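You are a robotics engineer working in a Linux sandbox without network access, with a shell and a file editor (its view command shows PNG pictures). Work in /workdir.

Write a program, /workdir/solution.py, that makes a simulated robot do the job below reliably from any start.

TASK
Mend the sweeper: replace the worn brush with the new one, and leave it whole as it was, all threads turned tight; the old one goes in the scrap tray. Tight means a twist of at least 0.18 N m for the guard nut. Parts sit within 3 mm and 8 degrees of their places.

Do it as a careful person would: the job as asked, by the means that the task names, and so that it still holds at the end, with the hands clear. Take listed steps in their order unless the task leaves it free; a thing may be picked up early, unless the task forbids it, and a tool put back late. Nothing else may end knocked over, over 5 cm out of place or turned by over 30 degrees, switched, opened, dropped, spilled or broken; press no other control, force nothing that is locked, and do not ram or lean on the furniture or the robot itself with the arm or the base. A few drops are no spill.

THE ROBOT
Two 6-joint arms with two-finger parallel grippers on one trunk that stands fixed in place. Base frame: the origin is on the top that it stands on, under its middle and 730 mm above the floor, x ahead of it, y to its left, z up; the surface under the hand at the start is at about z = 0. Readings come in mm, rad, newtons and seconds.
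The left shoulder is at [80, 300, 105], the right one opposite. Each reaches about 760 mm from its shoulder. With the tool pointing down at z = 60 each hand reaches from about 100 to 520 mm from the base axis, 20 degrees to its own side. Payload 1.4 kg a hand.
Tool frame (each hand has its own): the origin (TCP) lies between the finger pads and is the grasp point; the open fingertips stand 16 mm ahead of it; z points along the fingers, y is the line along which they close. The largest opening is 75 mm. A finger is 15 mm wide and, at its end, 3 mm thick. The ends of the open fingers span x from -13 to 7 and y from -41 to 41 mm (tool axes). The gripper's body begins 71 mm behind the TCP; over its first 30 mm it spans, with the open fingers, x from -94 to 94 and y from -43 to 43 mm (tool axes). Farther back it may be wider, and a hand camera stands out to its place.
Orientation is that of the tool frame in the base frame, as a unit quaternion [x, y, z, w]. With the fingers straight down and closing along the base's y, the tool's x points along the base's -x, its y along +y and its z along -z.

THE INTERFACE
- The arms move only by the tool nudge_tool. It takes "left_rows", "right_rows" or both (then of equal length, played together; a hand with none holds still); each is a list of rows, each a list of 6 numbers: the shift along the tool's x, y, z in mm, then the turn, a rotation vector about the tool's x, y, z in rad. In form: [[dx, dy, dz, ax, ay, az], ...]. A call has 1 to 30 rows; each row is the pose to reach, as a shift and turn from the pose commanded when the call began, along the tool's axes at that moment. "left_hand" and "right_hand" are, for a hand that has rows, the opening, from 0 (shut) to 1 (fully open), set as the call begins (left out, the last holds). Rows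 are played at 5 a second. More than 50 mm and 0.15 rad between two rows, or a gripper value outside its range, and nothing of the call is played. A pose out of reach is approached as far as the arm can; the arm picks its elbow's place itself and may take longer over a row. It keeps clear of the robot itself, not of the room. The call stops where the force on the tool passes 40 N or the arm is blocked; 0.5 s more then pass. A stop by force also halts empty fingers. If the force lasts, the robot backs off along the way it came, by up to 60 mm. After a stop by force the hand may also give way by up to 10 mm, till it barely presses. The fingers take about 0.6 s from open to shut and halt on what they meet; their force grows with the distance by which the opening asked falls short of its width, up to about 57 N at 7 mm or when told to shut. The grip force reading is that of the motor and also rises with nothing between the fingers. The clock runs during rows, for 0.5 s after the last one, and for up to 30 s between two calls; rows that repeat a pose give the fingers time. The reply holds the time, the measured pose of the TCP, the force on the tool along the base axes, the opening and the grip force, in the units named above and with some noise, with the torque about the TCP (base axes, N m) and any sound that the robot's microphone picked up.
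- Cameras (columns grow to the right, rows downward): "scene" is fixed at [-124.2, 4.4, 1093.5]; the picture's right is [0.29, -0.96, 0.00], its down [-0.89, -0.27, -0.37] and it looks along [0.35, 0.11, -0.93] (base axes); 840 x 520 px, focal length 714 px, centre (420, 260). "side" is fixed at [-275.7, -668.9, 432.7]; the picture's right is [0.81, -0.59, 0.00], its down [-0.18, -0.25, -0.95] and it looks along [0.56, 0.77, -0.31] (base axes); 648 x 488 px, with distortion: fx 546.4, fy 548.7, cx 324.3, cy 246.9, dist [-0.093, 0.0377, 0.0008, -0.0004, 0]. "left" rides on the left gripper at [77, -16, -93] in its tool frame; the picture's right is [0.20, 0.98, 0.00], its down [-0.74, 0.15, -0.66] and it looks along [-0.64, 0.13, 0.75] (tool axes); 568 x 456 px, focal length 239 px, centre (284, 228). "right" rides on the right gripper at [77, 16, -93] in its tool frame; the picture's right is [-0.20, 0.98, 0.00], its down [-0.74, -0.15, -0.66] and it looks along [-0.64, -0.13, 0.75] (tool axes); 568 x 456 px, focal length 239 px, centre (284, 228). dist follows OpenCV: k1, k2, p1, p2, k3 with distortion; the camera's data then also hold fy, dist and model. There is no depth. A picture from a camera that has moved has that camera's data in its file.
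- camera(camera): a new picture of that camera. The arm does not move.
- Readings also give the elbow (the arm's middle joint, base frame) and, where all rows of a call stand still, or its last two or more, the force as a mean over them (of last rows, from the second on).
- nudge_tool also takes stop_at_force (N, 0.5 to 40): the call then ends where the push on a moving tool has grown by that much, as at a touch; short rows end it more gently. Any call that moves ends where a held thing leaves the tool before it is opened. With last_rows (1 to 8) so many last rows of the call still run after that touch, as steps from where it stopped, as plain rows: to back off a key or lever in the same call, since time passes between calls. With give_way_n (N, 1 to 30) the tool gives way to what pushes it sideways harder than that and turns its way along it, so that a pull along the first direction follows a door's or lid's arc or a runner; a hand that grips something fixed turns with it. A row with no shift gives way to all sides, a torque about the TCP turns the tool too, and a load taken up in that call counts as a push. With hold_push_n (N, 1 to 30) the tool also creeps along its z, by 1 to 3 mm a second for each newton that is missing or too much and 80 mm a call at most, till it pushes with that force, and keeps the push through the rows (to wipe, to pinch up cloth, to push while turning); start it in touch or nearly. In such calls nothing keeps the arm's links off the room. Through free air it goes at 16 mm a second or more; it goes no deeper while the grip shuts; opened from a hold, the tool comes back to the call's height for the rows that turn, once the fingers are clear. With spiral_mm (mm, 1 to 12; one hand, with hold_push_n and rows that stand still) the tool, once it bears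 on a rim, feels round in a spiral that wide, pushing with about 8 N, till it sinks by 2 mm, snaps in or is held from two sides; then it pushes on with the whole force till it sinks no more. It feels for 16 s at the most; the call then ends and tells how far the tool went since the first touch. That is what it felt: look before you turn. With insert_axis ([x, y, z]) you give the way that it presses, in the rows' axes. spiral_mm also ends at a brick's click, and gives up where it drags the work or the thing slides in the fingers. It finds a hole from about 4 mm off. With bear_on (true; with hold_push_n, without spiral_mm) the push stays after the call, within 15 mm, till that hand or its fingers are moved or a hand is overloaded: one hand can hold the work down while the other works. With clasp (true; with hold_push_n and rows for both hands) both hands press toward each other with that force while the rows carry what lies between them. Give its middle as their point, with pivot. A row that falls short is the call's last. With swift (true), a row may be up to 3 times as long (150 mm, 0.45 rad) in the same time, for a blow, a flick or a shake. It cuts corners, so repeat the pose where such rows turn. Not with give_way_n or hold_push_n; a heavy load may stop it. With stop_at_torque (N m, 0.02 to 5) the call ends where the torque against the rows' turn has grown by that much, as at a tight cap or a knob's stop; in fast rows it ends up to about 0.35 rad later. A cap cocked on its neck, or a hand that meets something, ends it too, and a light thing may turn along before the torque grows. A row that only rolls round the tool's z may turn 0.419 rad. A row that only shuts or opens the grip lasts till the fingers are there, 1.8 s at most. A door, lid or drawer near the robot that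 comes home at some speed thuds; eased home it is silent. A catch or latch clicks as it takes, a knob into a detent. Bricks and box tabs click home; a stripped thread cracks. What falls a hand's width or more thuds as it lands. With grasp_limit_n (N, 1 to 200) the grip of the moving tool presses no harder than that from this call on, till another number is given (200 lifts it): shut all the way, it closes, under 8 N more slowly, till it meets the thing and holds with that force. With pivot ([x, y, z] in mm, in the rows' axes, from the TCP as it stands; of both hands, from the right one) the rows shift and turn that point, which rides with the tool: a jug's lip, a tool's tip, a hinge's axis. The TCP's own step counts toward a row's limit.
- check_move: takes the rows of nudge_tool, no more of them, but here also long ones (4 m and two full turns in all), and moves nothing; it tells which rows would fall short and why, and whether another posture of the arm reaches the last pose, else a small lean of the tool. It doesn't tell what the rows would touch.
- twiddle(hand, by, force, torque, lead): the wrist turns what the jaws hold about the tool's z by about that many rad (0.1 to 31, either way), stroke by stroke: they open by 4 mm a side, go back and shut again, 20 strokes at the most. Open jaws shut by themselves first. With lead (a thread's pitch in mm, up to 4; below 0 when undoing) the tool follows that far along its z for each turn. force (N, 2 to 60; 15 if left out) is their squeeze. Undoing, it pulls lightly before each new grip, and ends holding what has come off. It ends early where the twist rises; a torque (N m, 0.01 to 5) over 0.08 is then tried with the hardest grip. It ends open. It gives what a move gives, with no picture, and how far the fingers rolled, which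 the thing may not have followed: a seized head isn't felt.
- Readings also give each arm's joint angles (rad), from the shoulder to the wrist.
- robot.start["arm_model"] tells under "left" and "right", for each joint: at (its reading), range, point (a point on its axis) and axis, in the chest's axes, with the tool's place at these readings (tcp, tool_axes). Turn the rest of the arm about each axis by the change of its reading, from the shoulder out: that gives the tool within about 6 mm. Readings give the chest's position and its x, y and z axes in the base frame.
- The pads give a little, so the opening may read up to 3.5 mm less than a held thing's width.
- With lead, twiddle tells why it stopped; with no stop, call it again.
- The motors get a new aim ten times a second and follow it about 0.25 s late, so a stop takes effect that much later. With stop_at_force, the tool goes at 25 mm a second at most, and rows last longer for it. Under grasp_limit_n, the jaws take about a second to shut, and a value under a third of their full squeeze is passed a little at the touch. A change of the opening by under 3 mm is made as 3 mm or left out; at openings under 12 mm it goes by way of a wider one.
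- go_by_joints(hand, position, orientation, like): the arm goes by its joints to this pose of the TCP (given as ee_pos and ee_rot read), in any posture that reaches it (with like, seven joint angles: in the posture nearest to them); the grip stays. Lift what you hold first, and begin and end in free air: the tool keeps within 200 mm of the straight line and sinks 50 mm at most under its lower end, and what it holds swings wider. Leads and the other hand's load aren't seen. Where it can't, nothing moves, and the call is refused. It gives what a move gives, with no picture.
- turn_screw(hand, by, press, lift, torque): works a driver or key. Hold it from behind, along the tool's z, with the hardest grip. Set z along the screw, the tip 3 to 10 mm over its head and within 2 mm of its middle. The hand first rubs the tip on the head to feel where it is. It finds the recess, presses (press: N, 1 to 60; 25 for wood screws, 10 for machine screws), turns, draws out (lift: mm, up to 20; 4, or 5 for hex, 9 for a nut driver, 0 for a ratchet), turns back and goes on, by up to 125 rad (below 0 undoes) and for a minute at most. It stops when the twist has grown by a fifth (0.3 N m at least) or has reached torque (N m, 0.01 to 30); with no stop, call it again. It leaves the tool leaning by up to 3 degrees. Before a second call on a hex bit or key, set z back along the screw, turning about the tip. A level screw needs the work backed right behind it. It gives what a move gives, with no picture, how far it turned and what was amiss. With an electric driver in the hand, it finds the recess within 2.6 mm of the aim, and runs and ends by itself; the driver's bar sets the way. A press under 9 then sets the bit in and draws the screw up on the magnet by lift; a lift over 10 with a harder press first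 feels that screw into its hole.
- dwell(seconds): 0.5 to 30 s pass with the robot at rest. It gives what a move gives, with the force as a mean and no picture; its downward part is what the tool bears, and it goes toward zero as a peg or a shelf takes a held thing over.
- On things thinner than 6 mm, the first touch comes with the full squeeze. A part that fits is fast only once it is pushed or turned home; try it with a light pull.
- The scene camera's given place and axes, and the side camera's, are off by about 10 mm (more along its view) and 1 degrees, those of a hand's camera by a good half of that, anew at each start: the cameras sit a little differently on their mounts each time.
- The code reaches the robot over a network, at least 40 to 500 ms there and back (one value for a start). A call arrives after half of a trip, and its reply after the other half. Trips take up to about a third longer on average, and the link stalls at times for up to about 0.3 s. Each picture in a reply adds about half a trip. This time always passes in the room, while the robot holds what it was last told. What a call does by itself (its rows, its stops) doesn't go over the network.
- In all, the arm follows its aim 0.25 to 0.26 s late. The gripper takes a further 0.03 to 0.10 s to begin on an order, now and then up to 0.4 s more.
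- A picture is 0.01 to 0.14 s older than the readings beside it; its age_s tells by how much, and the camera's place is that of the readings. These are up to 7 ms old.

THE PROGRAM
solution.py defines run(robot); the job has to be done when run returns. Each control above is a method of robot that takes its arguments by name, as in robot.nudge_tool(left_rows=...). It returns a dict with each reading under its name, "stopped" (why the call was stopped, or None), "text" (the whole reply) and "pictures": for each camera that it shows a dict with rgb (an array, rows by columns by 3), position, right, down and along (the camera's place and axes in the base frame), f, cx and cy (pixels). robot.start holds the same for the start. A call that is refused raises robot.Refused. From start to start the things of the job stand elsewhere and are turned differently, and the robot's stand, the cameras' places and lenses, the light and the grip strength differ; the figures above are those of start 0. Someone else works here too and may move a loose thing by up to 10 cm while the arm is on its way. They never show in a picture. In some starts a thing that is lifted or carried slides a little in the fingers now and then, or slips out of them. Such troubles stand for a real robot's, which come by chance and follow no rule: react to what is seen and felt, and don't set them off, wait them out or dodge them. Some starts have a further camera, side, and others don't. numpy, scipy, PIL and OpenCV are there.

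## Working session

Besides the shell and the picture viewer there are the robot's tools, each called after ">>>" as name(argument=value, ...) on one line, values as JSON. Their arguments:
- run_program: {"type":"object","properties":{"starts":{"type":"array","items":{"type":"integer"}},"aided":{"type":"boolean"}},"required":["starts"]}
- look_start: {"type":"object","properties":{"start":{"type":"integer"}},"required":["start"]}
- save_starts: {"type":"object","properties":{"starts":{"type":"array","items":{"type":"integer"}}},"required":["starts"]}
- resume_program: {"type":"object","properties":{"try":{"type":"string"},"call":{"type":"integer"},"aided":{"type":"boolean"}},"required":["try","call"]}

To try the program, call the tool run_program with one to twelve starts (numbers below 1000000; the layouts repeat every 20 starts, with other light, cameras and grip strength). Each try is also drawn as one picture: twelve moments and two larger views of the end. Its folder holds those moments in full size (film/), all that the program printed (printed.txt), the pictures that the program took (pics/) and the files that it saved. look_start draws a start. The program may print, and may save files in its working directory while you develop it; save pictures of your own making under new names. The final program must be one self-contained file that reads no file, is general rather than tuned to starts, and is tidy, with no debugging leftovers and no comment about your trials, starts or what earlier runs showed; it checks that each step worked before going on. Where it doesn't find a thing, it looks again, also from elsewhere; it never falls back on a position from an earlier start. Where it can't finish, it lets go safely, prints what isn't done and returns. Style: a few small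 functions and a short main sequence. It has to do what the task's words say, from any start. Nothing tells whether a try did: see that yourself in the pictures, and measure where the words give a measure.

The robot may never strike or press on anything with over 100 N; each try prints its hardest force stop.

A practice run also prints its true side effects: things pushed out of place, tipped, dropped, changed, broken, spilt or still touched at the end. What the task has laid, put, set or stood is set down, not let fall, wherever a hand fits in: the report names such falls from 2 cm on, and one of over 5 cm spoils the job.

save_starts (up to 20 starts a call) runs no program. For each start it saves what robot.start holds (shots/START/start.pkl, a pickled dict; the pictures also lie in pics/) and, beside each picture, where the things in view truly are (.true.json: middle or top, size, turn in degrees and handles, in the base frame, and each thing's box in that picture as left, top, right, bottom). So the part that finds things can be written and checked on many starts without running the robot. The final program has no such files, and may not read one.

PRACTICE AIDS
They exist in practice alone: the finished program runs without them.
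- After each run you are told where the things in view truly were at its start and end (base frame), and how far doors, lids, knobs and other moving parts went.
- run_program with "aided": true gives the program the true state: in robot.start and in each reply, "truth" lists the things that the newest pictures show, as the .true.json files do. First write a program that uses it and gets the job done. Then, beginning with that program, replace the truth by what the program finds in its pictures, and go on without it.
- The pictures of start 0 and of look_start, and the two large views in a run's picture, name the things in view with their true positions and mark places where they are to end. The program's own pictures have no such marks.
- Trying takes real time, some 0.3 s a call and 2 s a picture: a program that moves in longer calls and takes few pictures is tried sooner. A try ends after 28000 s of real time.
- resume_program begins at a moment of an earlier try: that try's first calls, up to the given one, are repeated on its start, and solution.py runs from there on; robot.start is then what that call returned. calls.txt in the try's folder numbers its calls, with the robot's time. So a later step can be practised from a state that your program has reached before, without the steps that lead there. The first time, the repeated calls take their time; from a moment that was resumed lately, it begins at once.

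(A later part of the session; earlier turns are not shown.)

```bash
cd /workdir && cat src/60_moves.py src/70_nuts.py
```

```text
# ---------------------------------------------------------------- moving about and searching

CLEAR = 108.0
LEANS = np.radians([15, 20, 10, 25])
SPIRAL = [pose(turn=0.8 * i * Z)[:3, 0] * min(i / 5, (29 - i) / 2, 4.5) for i in range(30)]


def lowest(arm, tool):
    """The height of the fingertips or of the load, whichever is lower, with the hand at that pose."""
    return min(tool[2, 3] - 16, *(place(tool @ arm.held, box(arm.load.half))[:, 2] if arm.load else [np.inf]))


def raised(arm, T, level):
    """The hand over that pose with nothing below the level, tipped outwards if it is out of reach otherwise."""
    for tip in np.radians(np.arange(0, 30, 3)):
        goal = frame(T[:3, 3], (pose(turn=tip * unit(np.cross(T[:3, 3] - arm.pivots[0], Z))) @ T)[:3, :3])
        goal = above(goal, level - lowest(arm, goal))
        if arm.room(goal) > 0.02:
            return goal
    return above(T, level - lowest(arm, T))


def travel(bench, arm, goal, opening=None):
    """Up, across and down, no higher than the way needs."""
    here = arm.true_pose()
    level = max(lowest(arm, here), lowest(arm, goal))
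    if apart(goal, here) > 30 or norm(step_between(here, goal)[3:]) > 0.5:
        level = CLEAR if not arm.load else CLEAR - 6 if bench.over_deck(here) and bench.over_deck(goal) else CLEAR + 6
    level = min(level, CLEAR + 6)
    if lowest(arm, here) < level - 4:
        arm.go(raised(arm, here, level), pace=15)
    if lowest(arm, goal) < level - 4:
        arm.go(raised(arm, goal, level), opening)
        arm.go(goal, pace=8)
    else:
        arm.go(goal, opening)


def home_pose(arm):
    return hand_pose(arm.pivots[0] * [1, 1, 0] + [150, 35 * arm.side, 170], 0, np.radians(8))


def go_home(bench, arm):
    if apart(arm.true_pose(), home_pose(arm)) > 30 or arm.true_pose()[2, 3] < 140:
        travel(bench, arm, home_pose(arm))


def make_way_for(bench, arm):
    for other in bench.arms:
        if other is not arm:
            go_home(bench, other)
    bench.busy = arm


def lookout(arm, point):
    """A pose of the hand from which its camera looks at that point."""
    foot = arm.pivots[0] * [1, 1, 0]
    way = point * [1, 1, 0] - foot
    return hand_pose(foot + unit(way) * np.clip(norm(way) - 100, 140, 340) + 170 * Z, np.arctan2(way[1], way[0]), np.radians(14))


def lookouts(arm):
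    """Poses from which the camera sees, bit by bit, all that the arm can reach."""
    ways = [(240, 0), (350, 0), (420, -0.7), (420, -1.3), (240, -1.3), (240, -0.7), (240, 0.7), (400, 0.6)]
    return [lookout(arm, arm.pivots[0] + reach * pose(turn=turn * arm.side * Z)[:3, 0]) for reach, turn in ways]


def find_sweeper(bench):
    """Finds it in the overview or from a lookout, then takes its place from close by."""
    arm = bench.busy
    for each in bench.arms:
        go_home(bench, each)
    spotted = bench.spot_sweeper(View(bench.robot.camera(camera="scene")["pictures"]["scene"]))
    for goal in lookouts(arm)[1:]:
        arm.go(lookout(arm, bench.sweeper[:3, 3]) if spotted else goal)
        from_near, spotted = spotted, bench.spot_sweeper(arm.situate(View(arm.shot())))
        if from_near and spotted:
            bench.sure = True
            return bench.look(arm)
    raise Trouble("the sweeper wasn't found")


def find(bench, part, first=None):
    """Unless the part's place is known, searches for it: where it was last, then all over the table."""
    if part.sure:
        return
    for arm in sorted(bench.arms, key=lambda arm: arm is not (first or bench.busy)):
        make_way_for(bench, arm)
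        for goal in ([] if part.pose is None else [lookout(arm, part.pose[:3, 3])]) + lookouts(arm):
            travel(bench, arm, goal)
            if bench.locate(bench.look(arm), part):
                return
    raise Trouble(f"the {part.name} wasn't found")


# ---------------------------------------------------------------- picking up and putting down

def obstructed(bench, part, hand):
    """Whether the open hand would meet the sweeper, another part, or something that it has met before."""
    points = place(hand, np.vstack([finger_points(FINGER, part.opening, side) for side in (1, -1)]))
    body = place(hand, corners(20, 0, -71, 72, 40))
    radius, body_radius = (norm((p - bench.sweeper[:3, 3])[:, :2], axis=1) for p in (points, body))
    things = [(other.pose, other.half) for other in bench.parts if other.sure and other is not part]
    things += [(bench.on_sweeper(point), half) for point, half in FIXTURES]
    things += [(pose(part.pose[:3, 3] + offset), (6, 6, 9)) for offset in part.snags]
    return (any((body_radius < DECK_RADIUS + 25) & (body[:, 2] < 100))
            or any((radius > 100) & (radius < DECK_RADIUS + 7) & (points[:, 2] < DECK - 4))
            or any((abs(place(inv(T), points)) < np.add(half, [3, 3, 0])).all(1).any() for T, half in things))


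def ease(bench, arm, part, hand):
    """How well a pose of the hand at a part, and the way down to it, suit the arm: up to 1, under 0 if out of reach."""
    joints, room = arm.solve(hand)
    if room > 0:
        room = min(room, arm.room(above(hand, 50)), 0.17)
    if room < 0.03:
        return room - 0.03
    own_side = np.clip(1.6 + arm.side * hand[1, 3] / 200, 0.2, 1)
    comfort = (room - 0.03) / 0.14 * own_side * (1 - 0.03 * abs(joints[5]) - 0.7 * abs(hand[2, 1]))
    return 0.1 * comfort if obstructed(bench, part, hand) else comfort


def best_turn(bench, arm, part, T, grip):
    """The ease of the best way to hold the part at that pose, and the part's pose turned that way."""
    options = [(ease(bench, arm, part, way @ grip) * (0.88 if part.rolls and way[:3, 1] @ T[:3, 1] < 0 else 1), way)
               for way in part.ways(T)]
    return max(options, key=lambda option: option[0])


def best_grip(bench, part, source, target):
    """The merit, arm and grip that serve best at both poses of the part, or else at the first."""
    options = []
    for arm, (rank, lean), along, flip in product(bench.arms, enumerate(LEANS), part.alongs, (pose(), FLIP)[:2 - part.is_round]):
        grip = flip @ part.grip(lean, along)
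        merit = best_turn(bench, arm, part, source, grip)[0]
        if merit > 0:
            merit = min(merit, 0.4 * merit + max(best_turn(bench, arm, part, target, grip)[0], 0) * 0.6)
        options.append((merit * (1 - 0.035 * rank - min((along / 62) ** 2, 0.68) + 0.06 * (arm is bench.busy)), arm, grip))
    dbg('grip', part.name, [(round(o[0], 2), o[1].name[0], pv(o[2])) for o in sorted(options, key=lambda o: -o[0])[:1]])  #D
    return max(options, key=lambda option: option[0])


def reach_over(bench, arm, part, grip, gap):
    """Steers the open hand, by its pictures, to that height over the part."""
    for _ in range(3):
        expected = best_turn(bench, arm, part, part.pose, grip)[1]
        try:
            travel(bench, arm, above(expected @ grip, gap), part.opening)
        except Trouble as trouble:
            part.decoys.append(expected)
            raise part.lost(f"wasn't reached: {trouble}")
        if gap < 40:
            arm.settle(above(expected @ grip, gap))
        if not bench.locate(bench.look(arm), part) or apart(part.pose, expected) > 40:
            part.decoys.append(expected)
            break
        if apart(part.pose, expected) < gap / 5:
            return
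    raise Trouble(f"the {part.name} wasn't where it had been")


def close_on(bench, arm, part, grip, gap):
    """Lowers the open hand round the part and shuts it."""
    part.leans = part.is_round and part.pose[2, 2] < UPRIGHT
    part.pose = best_turn(bench, arm, part, part.pose, grip)[1]
    hand = part.pose @ grip
    arm.go(above(hand, gap), wiggle=0.5)
    arm.go(hand, pace=3, shake=0.4, wiggle=0.4)
    if (arm.true_pose() - hand)[2, 3] > 5:
        part.snags += [place(hand, finger_points(FINGER[1:3].mean(0), part.opening, side)) - part.pose[:3, 3] for side in (1, -1)]
        raise part.lost("wasn't free for the fingers")
    arm.grip(part.width - 7)
    dbg('pick', part.name, arm.width, arm.squeeze, pv(inv(hand) @ arm.true_pose()))  #D
    if abs(arm.width - part.width) > 2.5:
        raise part.lost("wasn't between the fingers")


def pick(bench, part, target):
    """Takes the part, if possible in a grip that suits the target, and lifts it a little; gives the arm that holds it."""
    find(bench, part)
    merit, arm, grip = best_grip(bench, part, part.pose, target)
    if merit < 0:
        part.decoys.append(part.pose)
        raise part.lost("is out of reach")
    make_way_for(bench, arm)
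    gap = part.half[2] - part.tip + 7
    reach_over(bench, arm, part, grip, 50)
    if best_turn(bench, arm, part, part.pose, grip)[0] < 0.7 * merit:
        raise Trouble(f"the {part.name} needs another grip")
    reach_over(bench, arm, part, grip, gap)
    close_on(bench, arm, part, grip, gap)
    view = bench.look(arm)
    fit = Fit(view, part.outline, part.pose, [3, 3, 0.3 if bench.over_deck(part.pose) else 3, 0.006, 1e-4, 0.02], (8, 6, 4, 2.5, 2))
    arm.load, arm.held = part, inv(view.tool) @ (fit.pose if fit.share > 0.55 else part.pose)
    dbg('held', fit.count, round(fit.share, 2), pv(grip @ arm.held))  #D
    part.decoys, part.snags, part.fast = [], [], False
    part.origin = part.pose if part.origin is None else part.origin
    if arm.go(above(view.tool, gap + 8), pace=4, stop_at_force=14):
        part.fast = True
        raise arm.unload().lost("didn't come free")
    return arm


def carry(bench, arm, target, height):
    """Takes the load to that height over the target; gives the target turned as the arm will hold it."""
    target = best_turn(bench, arm, arm.load, target, inv(arm.held))[1]
    travel(bench, arm, above(target @ inv(arm.held), height))
    return target


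def lower(arm):
    """Lowers the load till it bears on something."""
    for _ in range(6):
        here = arm.true_pose()
        touched = arm.go(above(here, -min(40, lowest(arm, here) + 25)), pace=2, stop_at_force=4)
        dbg('  lower', touched, (here - arm.true_pose())[:3, 3].round(1))  #D
        if touched and (here - arm.true_pose())[2, 3] < 3:
            return
    raise Trouble(f"nothing bore the {arm.load.name}")


def let_go(arm):
    part = arm.unload()
    arm.grip(part.opening)
    arm.go(above(arm.true_pose(), 2 * part.half[2] + 12), pace=6)


def set_down(bench, arm, target, gap):
    target = carry(bench, arm, target, gap)
    bench.look(arm)
    arm.go(above(target @ inv(arm.held), gap), wiggle=0.6)
    lower(arm)
    dbg('set', arm.load.name, pv(inv(target) @ arm.true_pose() @ arm.held))  #D
    if (arm.true_pose() @ arm.held - target)[2, 3] > gap / 2 + 2:
        raise Trouble(f"something was in the way of the {arm.load.name}")
    let_go(arm)


def hover(bench, arm, target, height):
    """Brings the load to rest squarely over its place."""
    for _ in range(4):
        arm.settle(above(target @ inv(arm.held), height))
        bench.look(arm)
        dbg('hover', arm.load.name, pv(inv(target) @ arm.load.pose))  #D
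        miss = arm.load.hull() - place(above(target, height), box(arm.load.half))
        if norm(miss[:, :2], axis=1).max() < 1.2 and abs(miss[:, 2]).max() < 3:
            return


def seat(bench, arm, target, catch):
    """Feels the load into its place, over which it can catch at the height `catch`; tells whether it went in."""
    part, target = arm.load, carry(bench, arm, target, catch + 12)
    bench.look(arm)
    for depth, aside in [(5, 0 * X), (6.5, 0 * X), (6.5, 2 * X), (6.5, -2 * X), (6.5, 2 * Y), (6.5, -2 * Y)]:
        hover(bench, arm, pose(aside) @ target, catch + 5)
        goal = pose(aside) @ target @ inv(arm.held)
        arm.go(above(goal, catch - 1), pace=1.5, shake=0.4, wiggle=0.5)
        arm.follow([pose(shift) @ above(goal, catch - min(depth, 2 + i)) for i, shift in enumerate(SPIRAL)])
        arm.go(above(goal, catch - depth), wiggle=0.4)
        bench.look(arm)
        dbg('seat down', depth, aside, part.name, pv(inv(target) @ part.pose), arm.force)  #D
        if place(inv(target) @ part.pose, [part.half[1] * Y, -part.half[1] * Y])[:, 2].max() < catch - 1.7:
            arm.go(above(goal, -5), pace=2.5, shake=0.4, wiggle=0.5)
            bench.look(arm)
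            dbg('seat home', part.name, pv(inv(target) @ part.pose), arm.force)  #D
            if (part.pose - target)[2, 3] < 2:
                arm.go(above(goal, -1))
                let_go(arm)
                return True
    return False


def confirm(bench, view, part, target, leeway):
    """Checks in a picture that a part that was let go lies at the target."""
    part.pose = upright(part.pose)
    part.pose[2, 3] = target[2, 3]
    if not bench.locate(view, part) or apart(part.pose, target) > leeway or abs(part.pose - target)[2, 3] > 1.5 + leeway / 4:
        raise part.lost("didn't stay where it was put")


def lay_down(bench, arm, target):
    part = arm.load
    set_down(bench, arm, target, 20 if part.leans else 10)
    confirm(bench, bench.look(arm), part, target, 12)


def free_places(bench, part):
    """Poses on the table that keep clear of the sweeper, the tray and the new brush's holder."""
    holder = bench.new.pose if bench.new.origin is None else bench.new.origin
    things = [(T, half) for T, half in ((bench.tray.pose, bench.tray.half), (holder, bench.new.half)) if T is not None]
    for arm, reach, bearing in product(bench.arms, (170, 260, 350), np.radians([-15, 0, 20, 45, 70])):
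        T = pose(arm.pivots[0] * [1, 1, 0] + part.half[2] * Z, -arm.side * bearing * Z) @ pose(reach * X)
        points = place(T, grid(0, part.half[1] + 10, 10))
        gaps = [norm(np.maximum(abs(place(inv(at), points)) - half, 0)[..., :2], axis=-1).min() for at, half in things]
        if min(gaps, default=np.inf) > 60 and norm((points - bench.sweeper[:3, 3])[..., :2], axis=-1).min() > DECK_RADIUS + 55:
            yield T


def lay_aside(bench, arm, target):
    """Lays the load down where it can be taken again in a grip that suits the target."""
    part = arm.load
    ease_at = lambda T: best_turn(bench, arm, part, T, inv(arm.held))[0]
    if part.berth and ease_at(bench.on_sweeper(part.berth)) > 0.2:
        return lay_down(bench, arm, bench.on_sweeper(part.berth))
    stops = [T for T in free_places(bench, part) if ease_at(T) > 0.5]
    if not stops:
        raise Trouble(f"there is no room to lay the {part.name} down")
    lay_down(bench, arm, max(stops, key=lambda T: best_grip(bench, part, T, target)[0] + ease_at(T) - apart(T, part.pose) / 1800))


def fetch(bench, part, target):
    """Gives an arm that holds the part and can take it to the target, if need be by a second grip."""
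    arm = bench.holder(part) or pick(bench, part, target)
    if best_turn(bench, arm, part, target, inv(arm.held))[0] > 0 and not part.leans:
        return arm
    lay_aside(bench, arm, target)
    return pick(bench, part, target)


def park(bench, part):
    target = bench.on_sweeper(part.berth)
    lay_down(bench, fetch(bench, part, target), target)


def put_in(bench, part, catch, height=0.0):
    """Puts a part into its place in the sweeper, or to that height over it."""
    target = above(bench.on_sweeper(part.home), height)
    arm = fetch(bench, part, target)
    if not seat(bench, arm, target, catch):
        lay_aside(bench, arm, target)
        raise Trouble(f"the {part.name} didn't go into its place")
    confirm(bench, bench.look(arm), part, target, 3)


# ---------------------------------------------------------------- the nuts

PITCH, THREAD, TIGHT = 1.0, 6.0, 0.27


class Wrench:
    """An arm that turns its nut in strokes, between the angles `first` and `last` about the stud."""

    def __init__(self, bench, arm):
        self.arm, self.nut = arm, bench.nuts[arm]
        self.stud = bench.on_sweeper(self.nut.home)
        make_way_for(bench, arm)
        self.plan()
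        travel(bench, arm, self.hand((self.first + self.last) / 2, 32), self.nut.opening)
        bench.look(arm)
        self.plan()
        for angle in (self.last, (self.first + self.last) / 2, self.first):
            arm.go(self.hand(angle, 22))
            bench.look(arm)
        arm.go(self.hand(self.first, 16), wiggle=1)
        arm.go(self.hand(self.first), pace=3, shake=0.4, wiggle=0.4)
        dbg('  descent', (arm.true_pose() - self.hand(self.first))[:3, 3].round(1))  #D

    def hand(self, angle, lift=0.0):
        return self.stud @ pose((np.clip(self.nut.height, 0, THREAD) + lift) * Z, angle * Z) @ self.grip

    def plan(self):
        """Takes the first grip that leaves room for long strokes, or else the best."""
        way = self.stud[:3, 3] - self.arm.pivots[0]
        middle, options = np.arctan2(way[1], way[0]) - np.pi / 2 - yaw_of(self.stud), []
        for lean in LEANS:
            self.grip, ends = self.nut.grip(lean), [middle, middle]
            for i, step in enumerate((-0.13, 0.13)):
                while abs(ends[i] - middle) < 1.25 and self.arm.room(*[self.hand(ends[i] + step, h) for h in (-3, 22)]) > 0.06:
                    ends[i] += step
            options.append((self.grip, *ends))
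        self.grip, self.first, self.last = max(options, key=lambda option: min(option[2] - option[1], 2.1))
        self.lead = (self.last - self.first) / (2 * np.pi) * PITCH
        dbg('strokes', np.degrees([np.arccos(-self.grip[2, 2]), self.first - middle, self.last - middle]).round())  #D
        if self.last - self.first < 0.6:
            raise Trouble(f"the {self.arm.name} arm has no room to turn its nut")

    def swing(self, start, end, squeeze=0.0, lift=0.0, step=0.28):
        """Grips with that squeeze (mm), or opens, and then turns the hand about the stud."""
        shares = [0, 0, 0, *np.linspace(0, 1, int(abs(end - start) / step) + 2), 1]
        self.arm.follow([self.hand(start + share * (end - start), share * lift) for share in shares],
                        self.nut.width - squeeze if squeeze else self.nut.opening, swift=step > 0.15)
        if squeeze:
            self.check_grip()
            self.nut.height += np.sign(end - start) * self.lead
            self.nut.pose = above(self.stud, np.clip(self.nut.height, 0, THREAD))
        else:
            self.arm.note_sag()
        dbg('  swing', squeeze, round(self.nut.height, 1), (self.arm.true_pose() - self.hand(end))[:3, 3].round(1))  #D

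    def check_grip(self):
        if abs(self.arm.width - self.nut.width) > 2.5:
            raise self.nut.lost("wasn't between the fingers")

    def draws_off(self):
        """Pulls lightly, and lifts the nut off if it follows."""
        arm, before = self.arm, self.arm.reading[2, 3]
        arm.follow([self.hand(self.last, lift) for lift in (3.5, 7, 7, 7)])
        dbg('pull', round(self.nut.height, 1), round(arm.reading[2, 3] - before, 1), arm.force)  #D
        if arm.reading[2, 3] - before > 2.5:
            arm.load, arm.held, self.nut.fast = self.nut, inv(self.grip), False
            if arm.go(self.hand(self.last, 12), pace=3, stop_at_force=7):
                arm.load, self.nut.fast = None, True
        return not self.nut.fast

    def twists_tight(self):
        """A clockwise stroke in small steps, which ends where the twist has risen to TIGHT."""
        self.arm.grip(self.nut.width - 7)
        self.check_grip()
        twists = [0.0, 0.0]
        for angle in np.arange(self.last - 0.12, self.first, -0.12):
            self.arm.follow([self.hand(angle, -1.5)] * 3)
            twists.append(self.arm.twist)
            if np.mean(twists[-3:]) > TIGHT:
                dbg('TIGHT', round(self.nut.height, 2), np.round(twists[2:], 2))  #D
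                return True
        dbg('twist', round(self.nut.height, 2), np.round(twists[2:], 2))  #D
        self.nut.height -= self.lead
        return False


def on_stud(bench, nut):
    find(bench, nut)
    return nut.fast and apart(nut.pose, bench.on_sweeper(nut.home)) < 9


def unscrew(bench, arm):
    """Turns the nut off its stud and ends holding it."""
    wrench = Wrench(bench, arm)
    nut, first, last = wrench.nut, wrench.first, wrench.last
    for stroke in range(int(2 * THREAD / wrench.lead)):
        wrench.swing(first, last, 7, wrench.lead, 0.28 if stroke else 0.14)
        if nut.height > THREAD - 1.5 and wrench.draws_off():
            return
        wrench.swing(last, first)
    raise Trouble(f"the {nut.name} didn't come off")


def screw_down(bench, arm):
    """Runs the nut down its stud, the last turns slowly, and tightens it."""
    wrench = Wrench(bench, arm)
    nut, first, last = wrench.nut, wrench.first, wrench.last
    while nut.height > -THREAD:
        wrench.swing(first, last)
        if nut.height > THREAD - 0.7:
            wrench.swing(last, first, 4.5, -5, 0.14)
        elif nut.height > 0.3 + wrench.lead:
            wrench.swing(last, first, 4.5, -1.5)
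        elif wrench.twists_tight():
            arm.load, arm.held = nut, inv(wrench.grip)
            let_go(arm)
            return confirm(bench, bench.look(arm), nut, wrench.stud, 2)
    nut.height, nut.fast = THREAD, False
    raise nut.lost("didn't get tight")
```

```bash
cd /workdir && cat src/80_job.py; cat dev/drops.py dev/lean.py
```

```text
# ---------------------------------------------------------------- the job

def survey(bench):
    for arm in bench.arms:
        arm.calibrate_camera(arm.shot())
        arm.go(home_pose(arm), 44)
        arm.calibrate_camera(arm.shot())
    find_sweeper(bench)
    for part in (bench.guard, bench.worn, *bench.nuts.values()):
        part.pose, part.sure = bench.on_sweeper(part.home), True


def take_off_nut(bench, arm):
    if on_stud(bench, bench.nuts[arm]):
        unscrew(bench, arm)
    park(bench, bench.nuts[arm])


def scrap_worn_brush(bench):
    worn, tray = bench.worn, bench.tray
    in_tray = lambda: above(bench.at_rest(tray, tray.pose), 6)
    find(bench, tray, bench.left)
    arm = fetch(bench, worn, in_tray())
    travel(bench, arm, raised(arm, best_turn(bench, arm, worn, in_tray(), inv(arm.held))[1] @ inv(arm.held), 85))
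    if not bench.locate(bench.look(arm), tray):
        raise tray.lost("wasn't where it had been")
    set_down(bench, arm, in_tray(), 25)
    view = bench.look(arm)
    bench.locate(view, tray)
    confirm(bench, view, worn, in_tray(), 38)


def put_in_new_brush(bench):
    find(bench, bench.new, bench.right)
    put_in(bench, bench.new, 22.5)


def put_on_nut(bench, arm):
    nut = bench.nuts[arm]
    if not on_stud(bench, nut):
        nut.height = THREAD
        put_in(bench, nut, 3, THREAD)
        nut.fast = True
    screw_down(bench, arm)


def free_hands(bench, keep_load=False):
    for arm in bench.arms:
        if arm.load and not keep_load:
            lower(arm)
            part = arm.load
            let_go(arm)
            part.sure = False
        elif not arm.load and arm.squeeze > 8:
            arm.grip(arm.width + 12)


def withdraw(bench):
    free_hands(bench)
    for arm in bench.arms:
        go_home(bench, arm)


def persist(bench, step, *args):
    """Tries a step till it works, with a fresh grip after three failures in one; tells whether it did."""
    stuck = 0
    for _ in range(12):
        try:
            free_hands(bench, stuck < 3 or not bench.sure)
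            if not bench.sure and step not in (survey, withdraw):
                find_sweeper(bench)
            step(bench, *args)
            return True
        except (Trouble, bench.robot.Refused) as trouble:
            stuck = stuck % 3 + 1 if any(arm.load for arm in bench.arms) else 0
            print(f"Trouble: {trouble}")
            dbg('TROUBLE', _N[0], trouble)  #D
    return False


def run(robot):
    bench = Bench(robot)
    steps = [("find the sweeper", survey),
             ("take off the left nut", take_off_nut, bench.left),
             ("take off the right nut", take_off_nut, bench.right),
             ("take off the guard", park, bench.guard),
             ("put the worn brush in the scrap tray", scrap_worn_brush),
             ("put in the new brush", put_in_new_brush),
             ("put the guard back", put_in, bench.guard, 18),
             ("screw the right nut tight", put_on_nut, bench.right),
             ("screw the left nut tight", put_on_nut, bench.left)]
    bench, steps = dev_start(bench, steps)  #D
    while steps and persist(bench, *steps[0][1:]):
        state(bench, steps[0][0], len(steps) - 1)  #D
        steps.pop(0)
    if not persist(bench, withdraw):
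        steps.append(("take the hands clear",))
    print("Not done: " + "; ".join(step[0] for step in steps) if steps else "The sweeper is mended.")

_PD=0.33
_play=Arm.play
def _dplay(self,aims,opening=None,**o):
    p=self.load
    if not p: self._due=None; self._had=None
    elif getattr(self,'_had',None) is not p:
        self._had=p; _CNT[p.name]=_CNT.get(p.name,0)
        self._due=self.robot.last.get('clock',None) if 'clock' in self.robot.last else _CLK[0]
        self._due=self._due+_rng.uniform(0.3,5.0) if _rng.random()<(_PD if p.is_round or not p.rolls else 0.6) and _CNT[p.name]<1+(not p.rolls) and opening is None else None
    if p and self._due is not None:
        k=max(int((self._due-_CLK[0])/0.2),0)
        if k<len(aims):
            self._due=None; _CNT[p.name]+=1
            if k: _play(self,aims[:k],opening,**o)
            self.load=None
            _play(self,aims[k:k+2],p.width+14)
            _play(self,[self.aim]*3,p.width-7)
            self.load=p; self._had=None; _CLK[0]=self.robot.last['clock']
            raise self.unload().lost(f"slipped out (forced at {self.true_pose()[:3,3].round()})")
    r=_play(self,aims,opening,**o)
    _CLK[0]=self.robot.last['clock']
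    return r
Arm.play=_dplay
_CLK=[0.0]; _CNT={}
def dev_steps(b,steps):
    global _rng
    _rng=np.random.default_rng(int(abs(b.left.reading.sum()+b.right.reading.sum()*7)*1000))
    return steps

_seat=seat; _LEANED=set()
def seat(bench,arm,target,catch):
    p=arm.load
    if p.is_round and p.name not in _LEANED:
        _LEANED.add(p.name)
        a=_rng.uniform(0,2*np.pi)
        off=_rng.uniform(5,11)*np.array([np.cos(a),np.sin(a),0]) if _rng.random()<0.5 else np.array([_rng.choice([-32,32,-16,16]),-arm.side*_rng.uniform(25,50),0])
        T=carry(bench,arm,pose(off)@target,8); arm.settle(above(T@inv(arm.held),5))
        let_go(arm)
        raise p.lost(f"was dropped on purpose at {off.round()}")
    return _seat(bench,arm,target,catch)
```

```bash
cd /workdir && ls runs | tail -14; grep -v '^  \[' runs/015_start95/dbg.txt | grep -v refit | grep -n -B30 -A12 "sweeper wasn't where" | head -120 | cut -c1-200
```

```text
014_start97
014_start99
015_start66
015_start70
015_start76
015_start80
015_start81
015_start83
015_start86
015_start92
015_start93
015_start95
015_start97
015_start99
472-  swing 0.0 3.5 [ 0.2 -0.6 -0.4]
473-  TRUE [('guard nut', [401.0, -56.0, 90.0], -54.0, 0)]
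474-  swing 4.5 3.1 [ 0.  -0.7 -0.3]
475-  settle [-0.7  1.1 -0.5] [-0.9  1.2 -0.1]
476-  swing 0.0 3.1 [-0.1  0.1  0.3]
477-  swing 4.5 2.7 [-0.1 -0.1  0.5]
478-  settle [-0.9  1.  -0. ] [-0.8  1.1 -0.4]
479-  swing 0.0 2.7 [ 0.2  0.1 -0.4]
480-  swing 4.5 2.3 [-0.   0.3  0.4]
481-  settle [ 0.1  0.7 -1.2] [-0.9  1.  -0.2]
482-  swing 0.0 2.3 [-0.9  0.3  0.8]
483-  swing 4.5 1.9 [ 0.5 -0.6  0.6]
484-  settle [-1.   0.7 -0.8] [-0.3  0.8 -0.8]
485-  swing 0.0 1.9 [ 0.8  0.  -0.2]
486-  swing 4.5 1.4 [ 0.4 -0.5 -0.8]
487-  settle [-0.4  1.4 -0.4] [-0.7  0.8 -0.8]
488-  swing 0.0 1.4 [-0.3 -0.6 -0.5]
489-  swing 4.5 1.0 [-0.2  0.3 -0.6]
490-  settle [-0.8  0.7 -0.5] [-0.5  1.1 -0.6]
491-  swing 0.0 1.0 [ 0.3  0.3 -0.2]
492-  swing 4.5 0.6 [ 0.7 -0.5 -0.5]
493-  settle [-0.9  0.9 -1. ] [-0.7  0.9 -0.5]
494-  swing 0.0 0.6 [ 0.3 -0.   0.3]
495-  TRUE [('guard nut', [401.0, -56.0, 87.0], 86.0, 0)]
496-twist 0.62 [ 0.07  0.    0.02  0.04  0.06  0.08  0.06 -0.02  0.03  0.01  0.05  0.06  0.04  0.06  0.04  0.05  0.04  0.01  0.02  0.08  0.06]
497-  TRUE [('brush', [302.0, -59.0, 67.0], -2.0, 129), ('brush guard', [304.0, -60.0, 77.0], -2.0, 0), ('guard nut', [242.0, -183.0, 78.0], -19.0, 0), ('guard nut', [400.0, -62.0, 87.0], 77.0, 0), ('
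498-  settle [ 6.5 -1.7  3.9] [-0.8  0.9 -0.8]
499-  swing 0.0 0.2 [-7.1  2.9 -4.7]
500-TIGHT 0.21 [0.02 0.04 0.02 0.04 0.04 0.02 0.07 0.05 0.04 0.04 0.07 0.02 0.12 0.17 0.27 0.35 0.49]
501-look 95 r 47 0.16 surprise [  5.7  10.7 -20. ] [0.3 2.5 1.3] at [ -1.2 -99.4 121.6]
502:TROUBLE 471 the sweeper wasn't where it had been
503-spot_sweeper (568, np.float64(0.84), '[291.7 -40.   16.2] [ 0.4 -0.6 88.8]')
504-spot_sweeper (509, np.float64(0.88), '[300.4 -57.1   0. ] [ 0.3 -0.1 84.6]')
505-look 96 r 392 0.89 surprise [-0.2  0.6  0.2] [-0.3 -0.1 -0. ] at [-68.1  71.5 166.5]
506-strokes [ 15. -74.  74.]
507-look 97 r 189 0.89 surprise [-0.2  0.6  0.7] [0.  0.  0.2] at [ -4.2 -90.7 132.1]
508-strokes [ 15. -74.  74.]
509-look 98 r 251 0.8 surprise [ 2.7  0.2 -0.6] [-0.  -0.2 -0.1] at [ -5.6 -98.8 123.1]
510-look 99 r 184 0.9 surprise [-1.  -1.6 -0.2] [-0.1  0.4 -0. ] at [ -4.3 -94.1 118.1]
511-look 100 r 190 0.9 surprise [-0.6  2.2  0.9] [ 0.3 -0.2  0.2] at [  1.8 -92.7 123.2]
512-  descent [ 1.3  0.2 -1.9]
513-  settle [ 0.3  0.2 -0.8] [0. 0. 0.]
514-  swing 0.0 0.2 [-0.2 -0.2  0.8]
```

```bash
cd /workdir && grep -v '^  \[' runs/015_start70/dbg.txt | grep -E "TROUBLE|STATE|TRUE|^grip|^pick" | cut -c1-260 | tail -50
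```

```text
  TRUE [('brush guard', [336.0, -59.0, 107.0], -90.0, 1)]
  TRUE [('brush guard', [400.0, -59.0, 109.0], -90.0, 0)]
  TRUE [('brush guard', [401.0, -61.0, 98.0], -90.0, 1)]
  TRUE [('brush guard', [400.0, -60.0, 91.0], -90.0, 1)]
  TRUE [('brush guard', [401.0, -60.0, 77.0], -90.0, 0)]
STATE put the guard back 328
grip right nut [(np.float64(1.06), 'r', '[-0.  -5.5 12.9] [-119.3  119.3   15.7]')]
pick right nut 24.6 51.8 [-0.2 -0.9  0.4] [0.3 0.2 0.2]
  TRUE [('guard nut', [274.0, -121.0, 98.0], 22.0, 1)]
  TRUE [('guard nut', [275.0, -121.0, 106.0], 22.0, 1)]
  TRUE [('guard nut', [414.0, -125.0, 109.0], 8.0, 0)]
  TRUE [('guard nut', [416.0, -124.0, 107.0], 8.0, 1)]
  TRUE [('guard nut', [416.0, -126.0, 98.0], 7.0, 0)]
  TRUE [('guard nut', [420.0, -126.0, 87.0], 7.0, 2)]
TROUBLE 346 the right nut was dropped on purpose at [16. 29.  0.]
grip right nut [(np.float64(1.04), 'r', '[-0.  -5.5 12.9] [-119.3  119.3   15.7]')]
pick right nut 24.4 53.1 [-0.1 -0.6  0.8] [0.2 0.4 0.1]
  TRUE [('guard nut', [421.0, -128.0, 112.0], 6.0, 2)]
  TRUE [('guard nut', [399.0, -153.0, 106.0], 2.0, 2)]
  TRUE [('guard nut', [399.0, -158.0, 102.0], 1.0, 2)]
  TRUE [('guard nut', [400.0, -156.0, 96.0], 1.0, 2)]
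  TRUE [('guard nut', [401.0, -157.0, 93.0], 1.0, 0)]
  TRUE [('guard nut', [401.0, -157.0, 90.0], 40.0, 0)]
  TRUE [('guard nut', [401.0, -157.0, 87.0], -177.0, 0)]
STATE screw the right nut tight 458
grip left nut [(np.float64(1.02), 'r', '[-0.  -6.2 12.7] [-116.4  116.4   20.5]')]
pick left nut 24.4 52.6 [ 0.4 -1.1 -0.3] [ 0.2  0.2 -0.1]
  TRUE [('guard nut', [275.0, -3.0, 98.0], -99.0, 1)]
  TRUE [('guard nut', [275.0, -3.0, 106.0], -99.0, 1)]
  TRUE [('guard nut', [402.0, 45.0, 111.0], -114.0, 0)]
  TRUE [('guard nut', [401.0, 44.0, 100.0], -114.0, 0)]
  TRUE [('guard nut', [405.0, 43.0, 96.0], -115.0, 0)]
  TRUE [('guard nut', [406.0, 59.0, 83.0], -109.0, 27)]
TROUBLE 475 the left nut was dropped on purpose at [2. 6. 0.]
grip left nut [(np.float64(0.97), 'l', '[-0.  -5.5 12.9] [-119.3  119.3   15.7]')]
pick left nut 24.6 52.1 [-2.2 -0.2 -3.1] [-0.4 -0.1  0.3]
  TRUE [('guard nut', [405.0, 61.0, 108.0], -113.0, 27)]
  TRUE [('guard nut', [407.0, 61.0, 83.0], -111.0, 23)]
TROUBLE 491 the left nut slipped out (forced at [378.  28. 119.])
grip left nut [(np.float64(1.02), 'r', '[-0.  -6.2 12.7] [-116.4  116.4   20.5]')]
TROUBLE 524 the left nut wasn't reached: the right arm came to the end of its reach
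TROUBLE 525 the right arm came to the end of its reach
TROUBLE 526 the right arm came to the end of its reach
TROUBLE 527 the right arm came to the end of its reach
TROUBLE 528 the right arm came to the end of its reach
TROUBLE 529 the right arm came to the end of its reach
TROUBLE 530 the right arm came to the end of its reach
TROUBLE 531 the right arm came to the end of its reach
TROUBLE 532 the right arm came to the end of its reach
TROUBLE 533 the right arm came to the end of its reach
```

```bash
cd /workdir && grep -n "TROUBLE 491" runs/015_start70/dbg.txt; awk '/TROUBLE 491/{f=1} f' runs/015_start70/dbg.txt | grep -v "refit.*False" | cut -c1-330 | head -120
```

```text
1125:TROUBLE 491 the left nut slipped out (forced at [378.  28. 119.])
TROUBLE 491 the left nut slipped out (forced at [378.  28. 119.])
  [492] {'left_rows': '1x[-0.89, -1.53, 1.32, 0.01, 0.02, 0.01]'} t=1247.9 p=[372.5, 29.8, 126.9] F=[-0.6, 1.1, -0.3] M=[-0.04, 0.03, -0.01] w=17.7 g=0.1 left joints allow a turn about the tool's z of: [1.571, -2.618]
  [493] {'left_rows': '6x[69.49, -45.36, -68.7, -0.1, -0.0, -0.44]'} t=1250.0 p=[297.7, 83.9, 171.2] F=[0.3, -0.3, 0.9] M=[0.02, -0.01, -0.02] w=17.7 g=0.0 left joints allow a turn about the tool's z of: [2.094, -2.094]
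  [494] {'camera': 'left'}
look 102 l 221 0.82 surprise [-2.1  0.4 -0.4] [-0.3 -0.1  0.2] at [-104.9  152.8  168. ]
  locate left nut False
  [495] {'left_rows': '13x[220.18, 83.4, -60.66, -0.2, 0.04, -0.68]'} t=1260.9 p=[177.1, 298.4, 175.4] F=[0.6, 0.8, 0.9] M=[-0.03, -0.03, 0.0] w=17.7 g=0.0 left joints allow a turn about the tool's z of: [1.396, -1.571]
  [496] {'camera': 'left'}
look 103 l 111 0.77 surprise [ 1.   0.8 -0.4] [-0.2 -0.8 -0.2] at [-225.7  357.6  172.3]
  locate left nut False
  [497] {'left_rows': '6x[-103.14, 7.35, 32.28, -0.0, 0.01, 0.0]'} t=1274.7 p=[280.1, 306.2, 171.3] F=[-0.6, -0.2, -1.7] M=[0.0, 0.02, 0.03] w=17.7 g=0.1 left joints allow a turn about the tool's z of: [2.269, -2.269]
  [498] {'camera': 'left'}
look 104 l 41 0.84 surprise [-1.2 -1.3 -1.6] [-0.1 -0.  -0. ] at [-121.   365.8  169.5]
  locate left nut False
  [499] {'left_rows': '11x[-14.66, -213.97, -8.7, 0.19, -0.04, 0.67]'} t=1284.4 p=[294.0, 93.1, 169.8] F=[-0.7, 1.8, -1.1] M=[-0.02, 0.0, -0.04] w=17.7 g=0.2 left joints allow a turn about the tool's z of: [2.094, -2.094]
  [500] {'camera': 'left'}
look 105 l 262 0.87 surprise [-1.1  1.  -1.2] [0.2 0.1 0.2] at [-109.3  160.9  168.3]
  locate left nut False
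  [501] {'left_rows': '10x[35.12, -190.64, -22.49, 0.17, -0.04, 0.58]'} t=1295.6 p=[143.6, -25.4, 170.1] F=[0.3, 1.4, -1.0] M=[-0.01, 0.02, -0.03] w=17.7 g=0.1 left joints allow a turn about the tool's z of: [2.094, -2.094]
  [502] {'camera': 'left'}
look 106 l 305 0.95 surprise [-0.2  1.7 -1. ] [ 0.2  0.  -0.1] at [-257.6   49.5  167.5]
  locate left nut False
  [503] {'left_rows': '9x[169.92, -12.99, -51.52, 0.01, -0.01, -0.0]'} t=1308.5 p=[83.1, 136.3, 175.0] F=[0.5, -0.9, 0.5] M=[-0.01, 0.0, 0.0] w=17.7 g=0.0 left joints allow a turn about the tool's z of: [2.618, -2.094]
  [504] {'camera': 'left'}
look 107 l 185 0.8 surprise [-0.6  1.6 -0.8] [-0.1 -0.1 -0.1] at [-318.8  213.   171. ]
  locate left nut False
  [505] {'left_rows': '7x[35.08, 82.08, -6.89, -0.17, 0.03, -0.57]'} t=1323.4 p=[152.7, 192.7, 175.4] F=[0.3, 0.0, 0.2] M=[-0.03, 0.03, -0.01] w=17.7 g=0.1 left joints allow a turn about the tool's z of: [2.094, -2.094]
  [506] {'camera': 'left'}
look 108 l 188 0.85 surprise [-0.3 -2.4  0.2] [-0.5 -0.5  0. ] at [-252.6  263.   170.9]
  locate left nut False
  [507] {'left_rows': '20x[142.44, 132.28, -35.29, -0.4, 0.1, -1.34]'} t=1341.2 p=[126.6, 392.3, 176.0] F=[-0.1, 0.7, 1.4] M=[-0.01, -0.02, 0.01] w=17.7 g=0.1 left joints allow a turn about the tool's z of: [1.047, -1.571]
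  [508] {'camera': 'left'}
look 109 l 0 0.0 surprise [0. 0. 0.] [ 0. -0.  0.] at [-265.2  446.6  172.5]
  locate left nut False
  [509] {'left_rows': '9x[-156.35, -21.35, 42.78, 0.03, -0.01, 0.1]'} t=1349.6 p=[260.0, 478.7, 174.8] F=[-1.1, -0.5, -0.7] M=[-0.03, 0.01, -0.02] w=17.7 g=0.0 left joints allow a turn about the tool's z of: [2.094, -2.269]
  [510] {'camera': 'left'}
look 110 l 0 0.0 surprise [0. 0. 0.] [ 0.  0. -0.] at [-134.8  533.8  172.3]
  locate left nut False
  [511] {'left_rows': '9x[141.74, -71.11, -44.08, 0.13, 0.07, 0.59]'} t=1355.1 p=[182.7, 338.5, 175.0] F=[0.8, 0.0, 0.1] M=[0.03, 0.0, -0.01] w=17.7 g=0.1 left joints allow a turn about the tool's z of: [0.873, -1.571]
  [512] {'right_rows': '16x[-101.38, 284.69, 7.23, -0.19, -0.13, -0.77]'} t=1359.3 p=[302.4, -48.3, 175.4] F=[-0.7, -0.9, -1.3] M=[-0.03, 0.02, -0.01] w=44.4 g=0.1 right joints allow a turn about the tool's z of: [2.269, -1.92]
  [513] {'camera': 'right'}
look 111 r 363 0.95 surprise [ 0.5 -0.5  0.4] [-0.  -0.1 -0.3] at [-102.1    4.1  170.1]
  locate left nut False
  [514] {'right_rows': '14x[242.7, -96.69, -68.98, 0.22, 0.03, 0.76]'} t=1372.9 p=[229.1, -300.9, 177.0] F=[1.4, 0.4, 1.0] M=[-0.01, 0.01, 0.02] w=44.4 g=0.0 right joints allow a turn about the tool's z of: [2.443, -2.094]
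  [515] {'camera': 'right'}
look 112 r 202 0.94 surprise [-0.2  0.2  3.3] [ 0.8 -0.8  0.3] at [-175.8 -239.4  171.7]
  locate left nut False
  [516] {'right_rows': '6x[-104.24, -4.46, 34.95, 0.01, 0.02, 0.0]'} t=1382.9 p=[331.5, -293.3, 170.2] F=[-1.6, 0.6, 0.4] M=[0.01, 0.05, 0.04] w=44.4 g=0.0 right joints allow a turn about the tool's z of: [2.269, -2.094]
  [517] {'camera': 'right'}
look 113 r 262 0.98 surprise [-0.2 -2.   0.7] [ 0.2  0.4 -0.3] at [ -73.3 -231.6  168.8]
  locate left nut False
  [518] {'right_rows': '11x[-5.27, 213.97, -7.52, -0.19, -0.03, -0.68]'} t=1393.3 p=[313.2, -82.6, 171.7] F=[-1.4, -1.8, -1.4] M=[0.02, 0.0, 0.0] w=44.4 g=0.1 right joints allow a turn about the tool's z of: [2.269, -1.92]
  [519] {'camera': 'right'}
look 114 r 359 0.9 surprise [ 0.1 -1.  -2.7] [-0.9  0.   0.1] at [-91.2 -28.8 170. ]
  locate left nut False
  [520] {'right_rows': '10x[42.97, 188.95, -23.08, -0.17, -0.03, -0.57]'} t=1401.3 p=[143.3, 13.2, 171.1] F=[0.8, 1.5, -0.1] M=[-0.02, 0.01, 0.01] w=44.4 g=0.1 right joints allow a turn about the tool's z of: [2.269, -1.92]
  [521] {'camera': 'right'}
look 115 r 156 0.82 surprise [-1.  -0.2 -5. ] [-1.2 -0.2 -0.2] at [-256.7   62.4  167. ]
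  locate left nut False
  [522] {'right_rows': '9x[170.83, 3.92, -51.3, 0.0, -0.01, -0.0]'} t=1412.6 p=[113.2, -159.9, 175.9] F=[0.0, 0.9, 1.5] M=[0.02, 0.0, -0.03] w=44.4 g=0.0 right joints allow a turn about the tool's z of: [2.618, -2.094]
  [523] {'camera': 'right'}
look 116 r 229 0.94 surprise [-1.8 -0.6  1.7] [ 0.2 -0.3  0.3] at [-290.5 -111.6  170.6]
  refit left nut True 55 0.79 [2.7 0.  2.1] [-35.5   4.   -1. ] at [-443.4   79.4    8.1] [-35.6   2.6   3.4]
  locate left nut [-443.4   79.4    8.1] [-35.6   2.6   3.4]
grip left nut [(np.float64(1.02), 'r', '[-0.  -6.2 12.7] [-116.4  116.4   20.5]')]
  [524] {'right_hand': 0.59, 'right_rows': '13x[-144.79, 183.8, 83.44, -0.15, -0.12, -0.37]'} t=1424.5 p=[29.9, -21.7, 153.2] F=[0.5, -0.6, -0.2] M=[-0.03, 0.01, 0.02] w=44.4 g=0.1 right hand out of reach, approached as far as the arm can: row 10 (row 10: the arm would meet the robot's body; short by 20.0 mm and 0.035 rad) right
TROUBLE 524 the left nut wasn't reached: the right arm came to the end of its reach
  [525] {'right_rows': '4x[23.4, 44.78, -33.38, -0.09, 0.05, -0.25]'} t=1425.6 p=[29.9, -21.7, 153.3] F=[-0.6, -0.8, 0.5] M=[-0.03, 0.02, 0.01] w=44.4 g=0.0 right hand out of reach, approached as far as the arm can: row 1 (row 1: the arm would meet the robot's body; short by 16.0 mm and 0.07 rad) right joints allow a turn about 
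TROUBLE 525 the right arm came to the end of its reach
  [526] {'right_rows': '4x[23.4, 44.82, -33.27, -0.09, 0.05, -0.25]'} t=1426.7 p=[29.9, -21.6, 153.3] F=[0.7, -0.8, -0.4] M=[0.01, -0.02, 0.03] w=44.4 g=0.0 right hand out of reach, approached as far as the arm can: row 1 (row 1: the arm would meet the robot's body; short by 16.0 mm and 0.07 rad) right joints allow a turn about 
TROUBLE 526 the right arm came to the end of its reach
  [527] {'right_rows': '4x[23.49, 44.83, -33.3, -0.09, 0.05, -0.25]'} t=1427.8 p=[29.8, -21.5, 153.4] F=[1.2, -0.5, -0.5] M=[-0.02, 0.02, 0.03] w=44.4 g=0.0 right hand out of reach, approached as far as the arm can: row 1 (row 1: the arm would meet the robot's body; short by 16.0 mm and 0.07 rad) right joints allow a turn about 
TROUBLE 527 the right arm came to the end of its reach
  [528] {'right_rows': '4x[23.63, 44.75, -33.24, -0.09, 0.05, -0.25]'} t=1429.0 p=[29.8, -21.5, 153.4] F=[0.0, -1.5, -0.2] M=[-0.02, 0.01, -0.01] w=44.4 g=0.0 right hand out of reach, approached as far as the arm can: row 1 (row 1: the arm would meet the robot's body; short by 15.0 mm and 0.07 rad) right joints allow a turn abou
TROUBLE 528 the right arm came to the end of its reach
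  [529] {'right_rows': '4x[23.63, 44.75, -33.24, -0.09, 0.05, -0.25]'} t=1430.1 p=[29.8, -21.4, 153.4] F=[0.5, -0.5, -0.2] M=[-0.02, 0.02, 0.02] w=44.4 g=0.0 right hand out of reach, approached as far as the arm can: row 1 (row 1: the arm would meet the robot's body; short by 15.0 mm and 0.07 rad) right joints allow a turn about
TROUBLE 529 the right arm came to the end of its reach
  [530] {'right_rows': '4x[23.72, 44.76, -33.28, -0.09, 0.05, -0.25]'} t=1431.3 p=[29.8, -21.4, 153.5] F=[0.7, 0.0, -0.7] M=[0.0, -0.01, 0.02] w=44.4 g=0.1 right hand out of reach, approached as far as the arm can: row 1 (row 1: the arm would meet the robot's body; short by 16.0 mm and 0.07 rad) right joints allow a turn about t
TROUBLE 530 the right arm came to the end of its reach
  [531] {'right_rows': '4x[23.76, 44.76, -33.18, -0.09, 0.05, -0.25]'} t=1432.4 p=[29.7, -21.3, 153.5] F=[0.4, -1.1, 0.0] M=[-0.02, -0.01, 0.0] w=44.4 g=0.0 right hand out of reach, approached as far as the arm can: row 1 (row 1: the arm would meet the robot's body; short by 15.0 mm and 0.07 rad) right joints allow a turn about 
TROUBLE 531 the right arm came to the end of its reach
  [532] {'right_rows': '4x[23.86, 44.68, -33.22, -0.09, 0.05, -0.25]'} t=1433.5 p=[29.7, -21.3, 153.6] F=[0.3, -0.1, -0.2] M=[-0.02, 0.0, -0.04] w=44.4 g=0.1 right hand out of reach, approached as far as the arm can: row 1 (row 1: the arm would meet the robot's body; short by 16.0 mm and 0.07 rad) right joints allow a turn about
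TROUBLE 532 the right arm came to the end of its reach
  [533] {'right_rows': '4x[23.9, 44.68, -33.13, -0.09, 0.05, -0.25]'} t=1434.7 p=[29.7, -21.3, 153.6] F=[-0.2, -0.6, 0.3] M=[-0.03, 0.02, 0.02] w=44.4 g=0.1 right hand out of reach, approached as far as the arm can: row 1 (row 1: the arm would meet the robot's body; short by 16.0 mm and 0.07 rad) right joints allow a turn about 
TROUBLE 533 the right arm came to the end of its reach
  [534] {'right_rows': '21x[312.12, -169.21, -131.7, 0.42, 0.19, 1.52]'} t=1439.8 p=[242.4, -332.4, 171.2] F=[0.7, -0.6, 0.4] M=[0.0, 0.0, -0.02] w=44.4 g=0.0 right joints allow a turn about the tool's z of: [2.618, -1.92]
```

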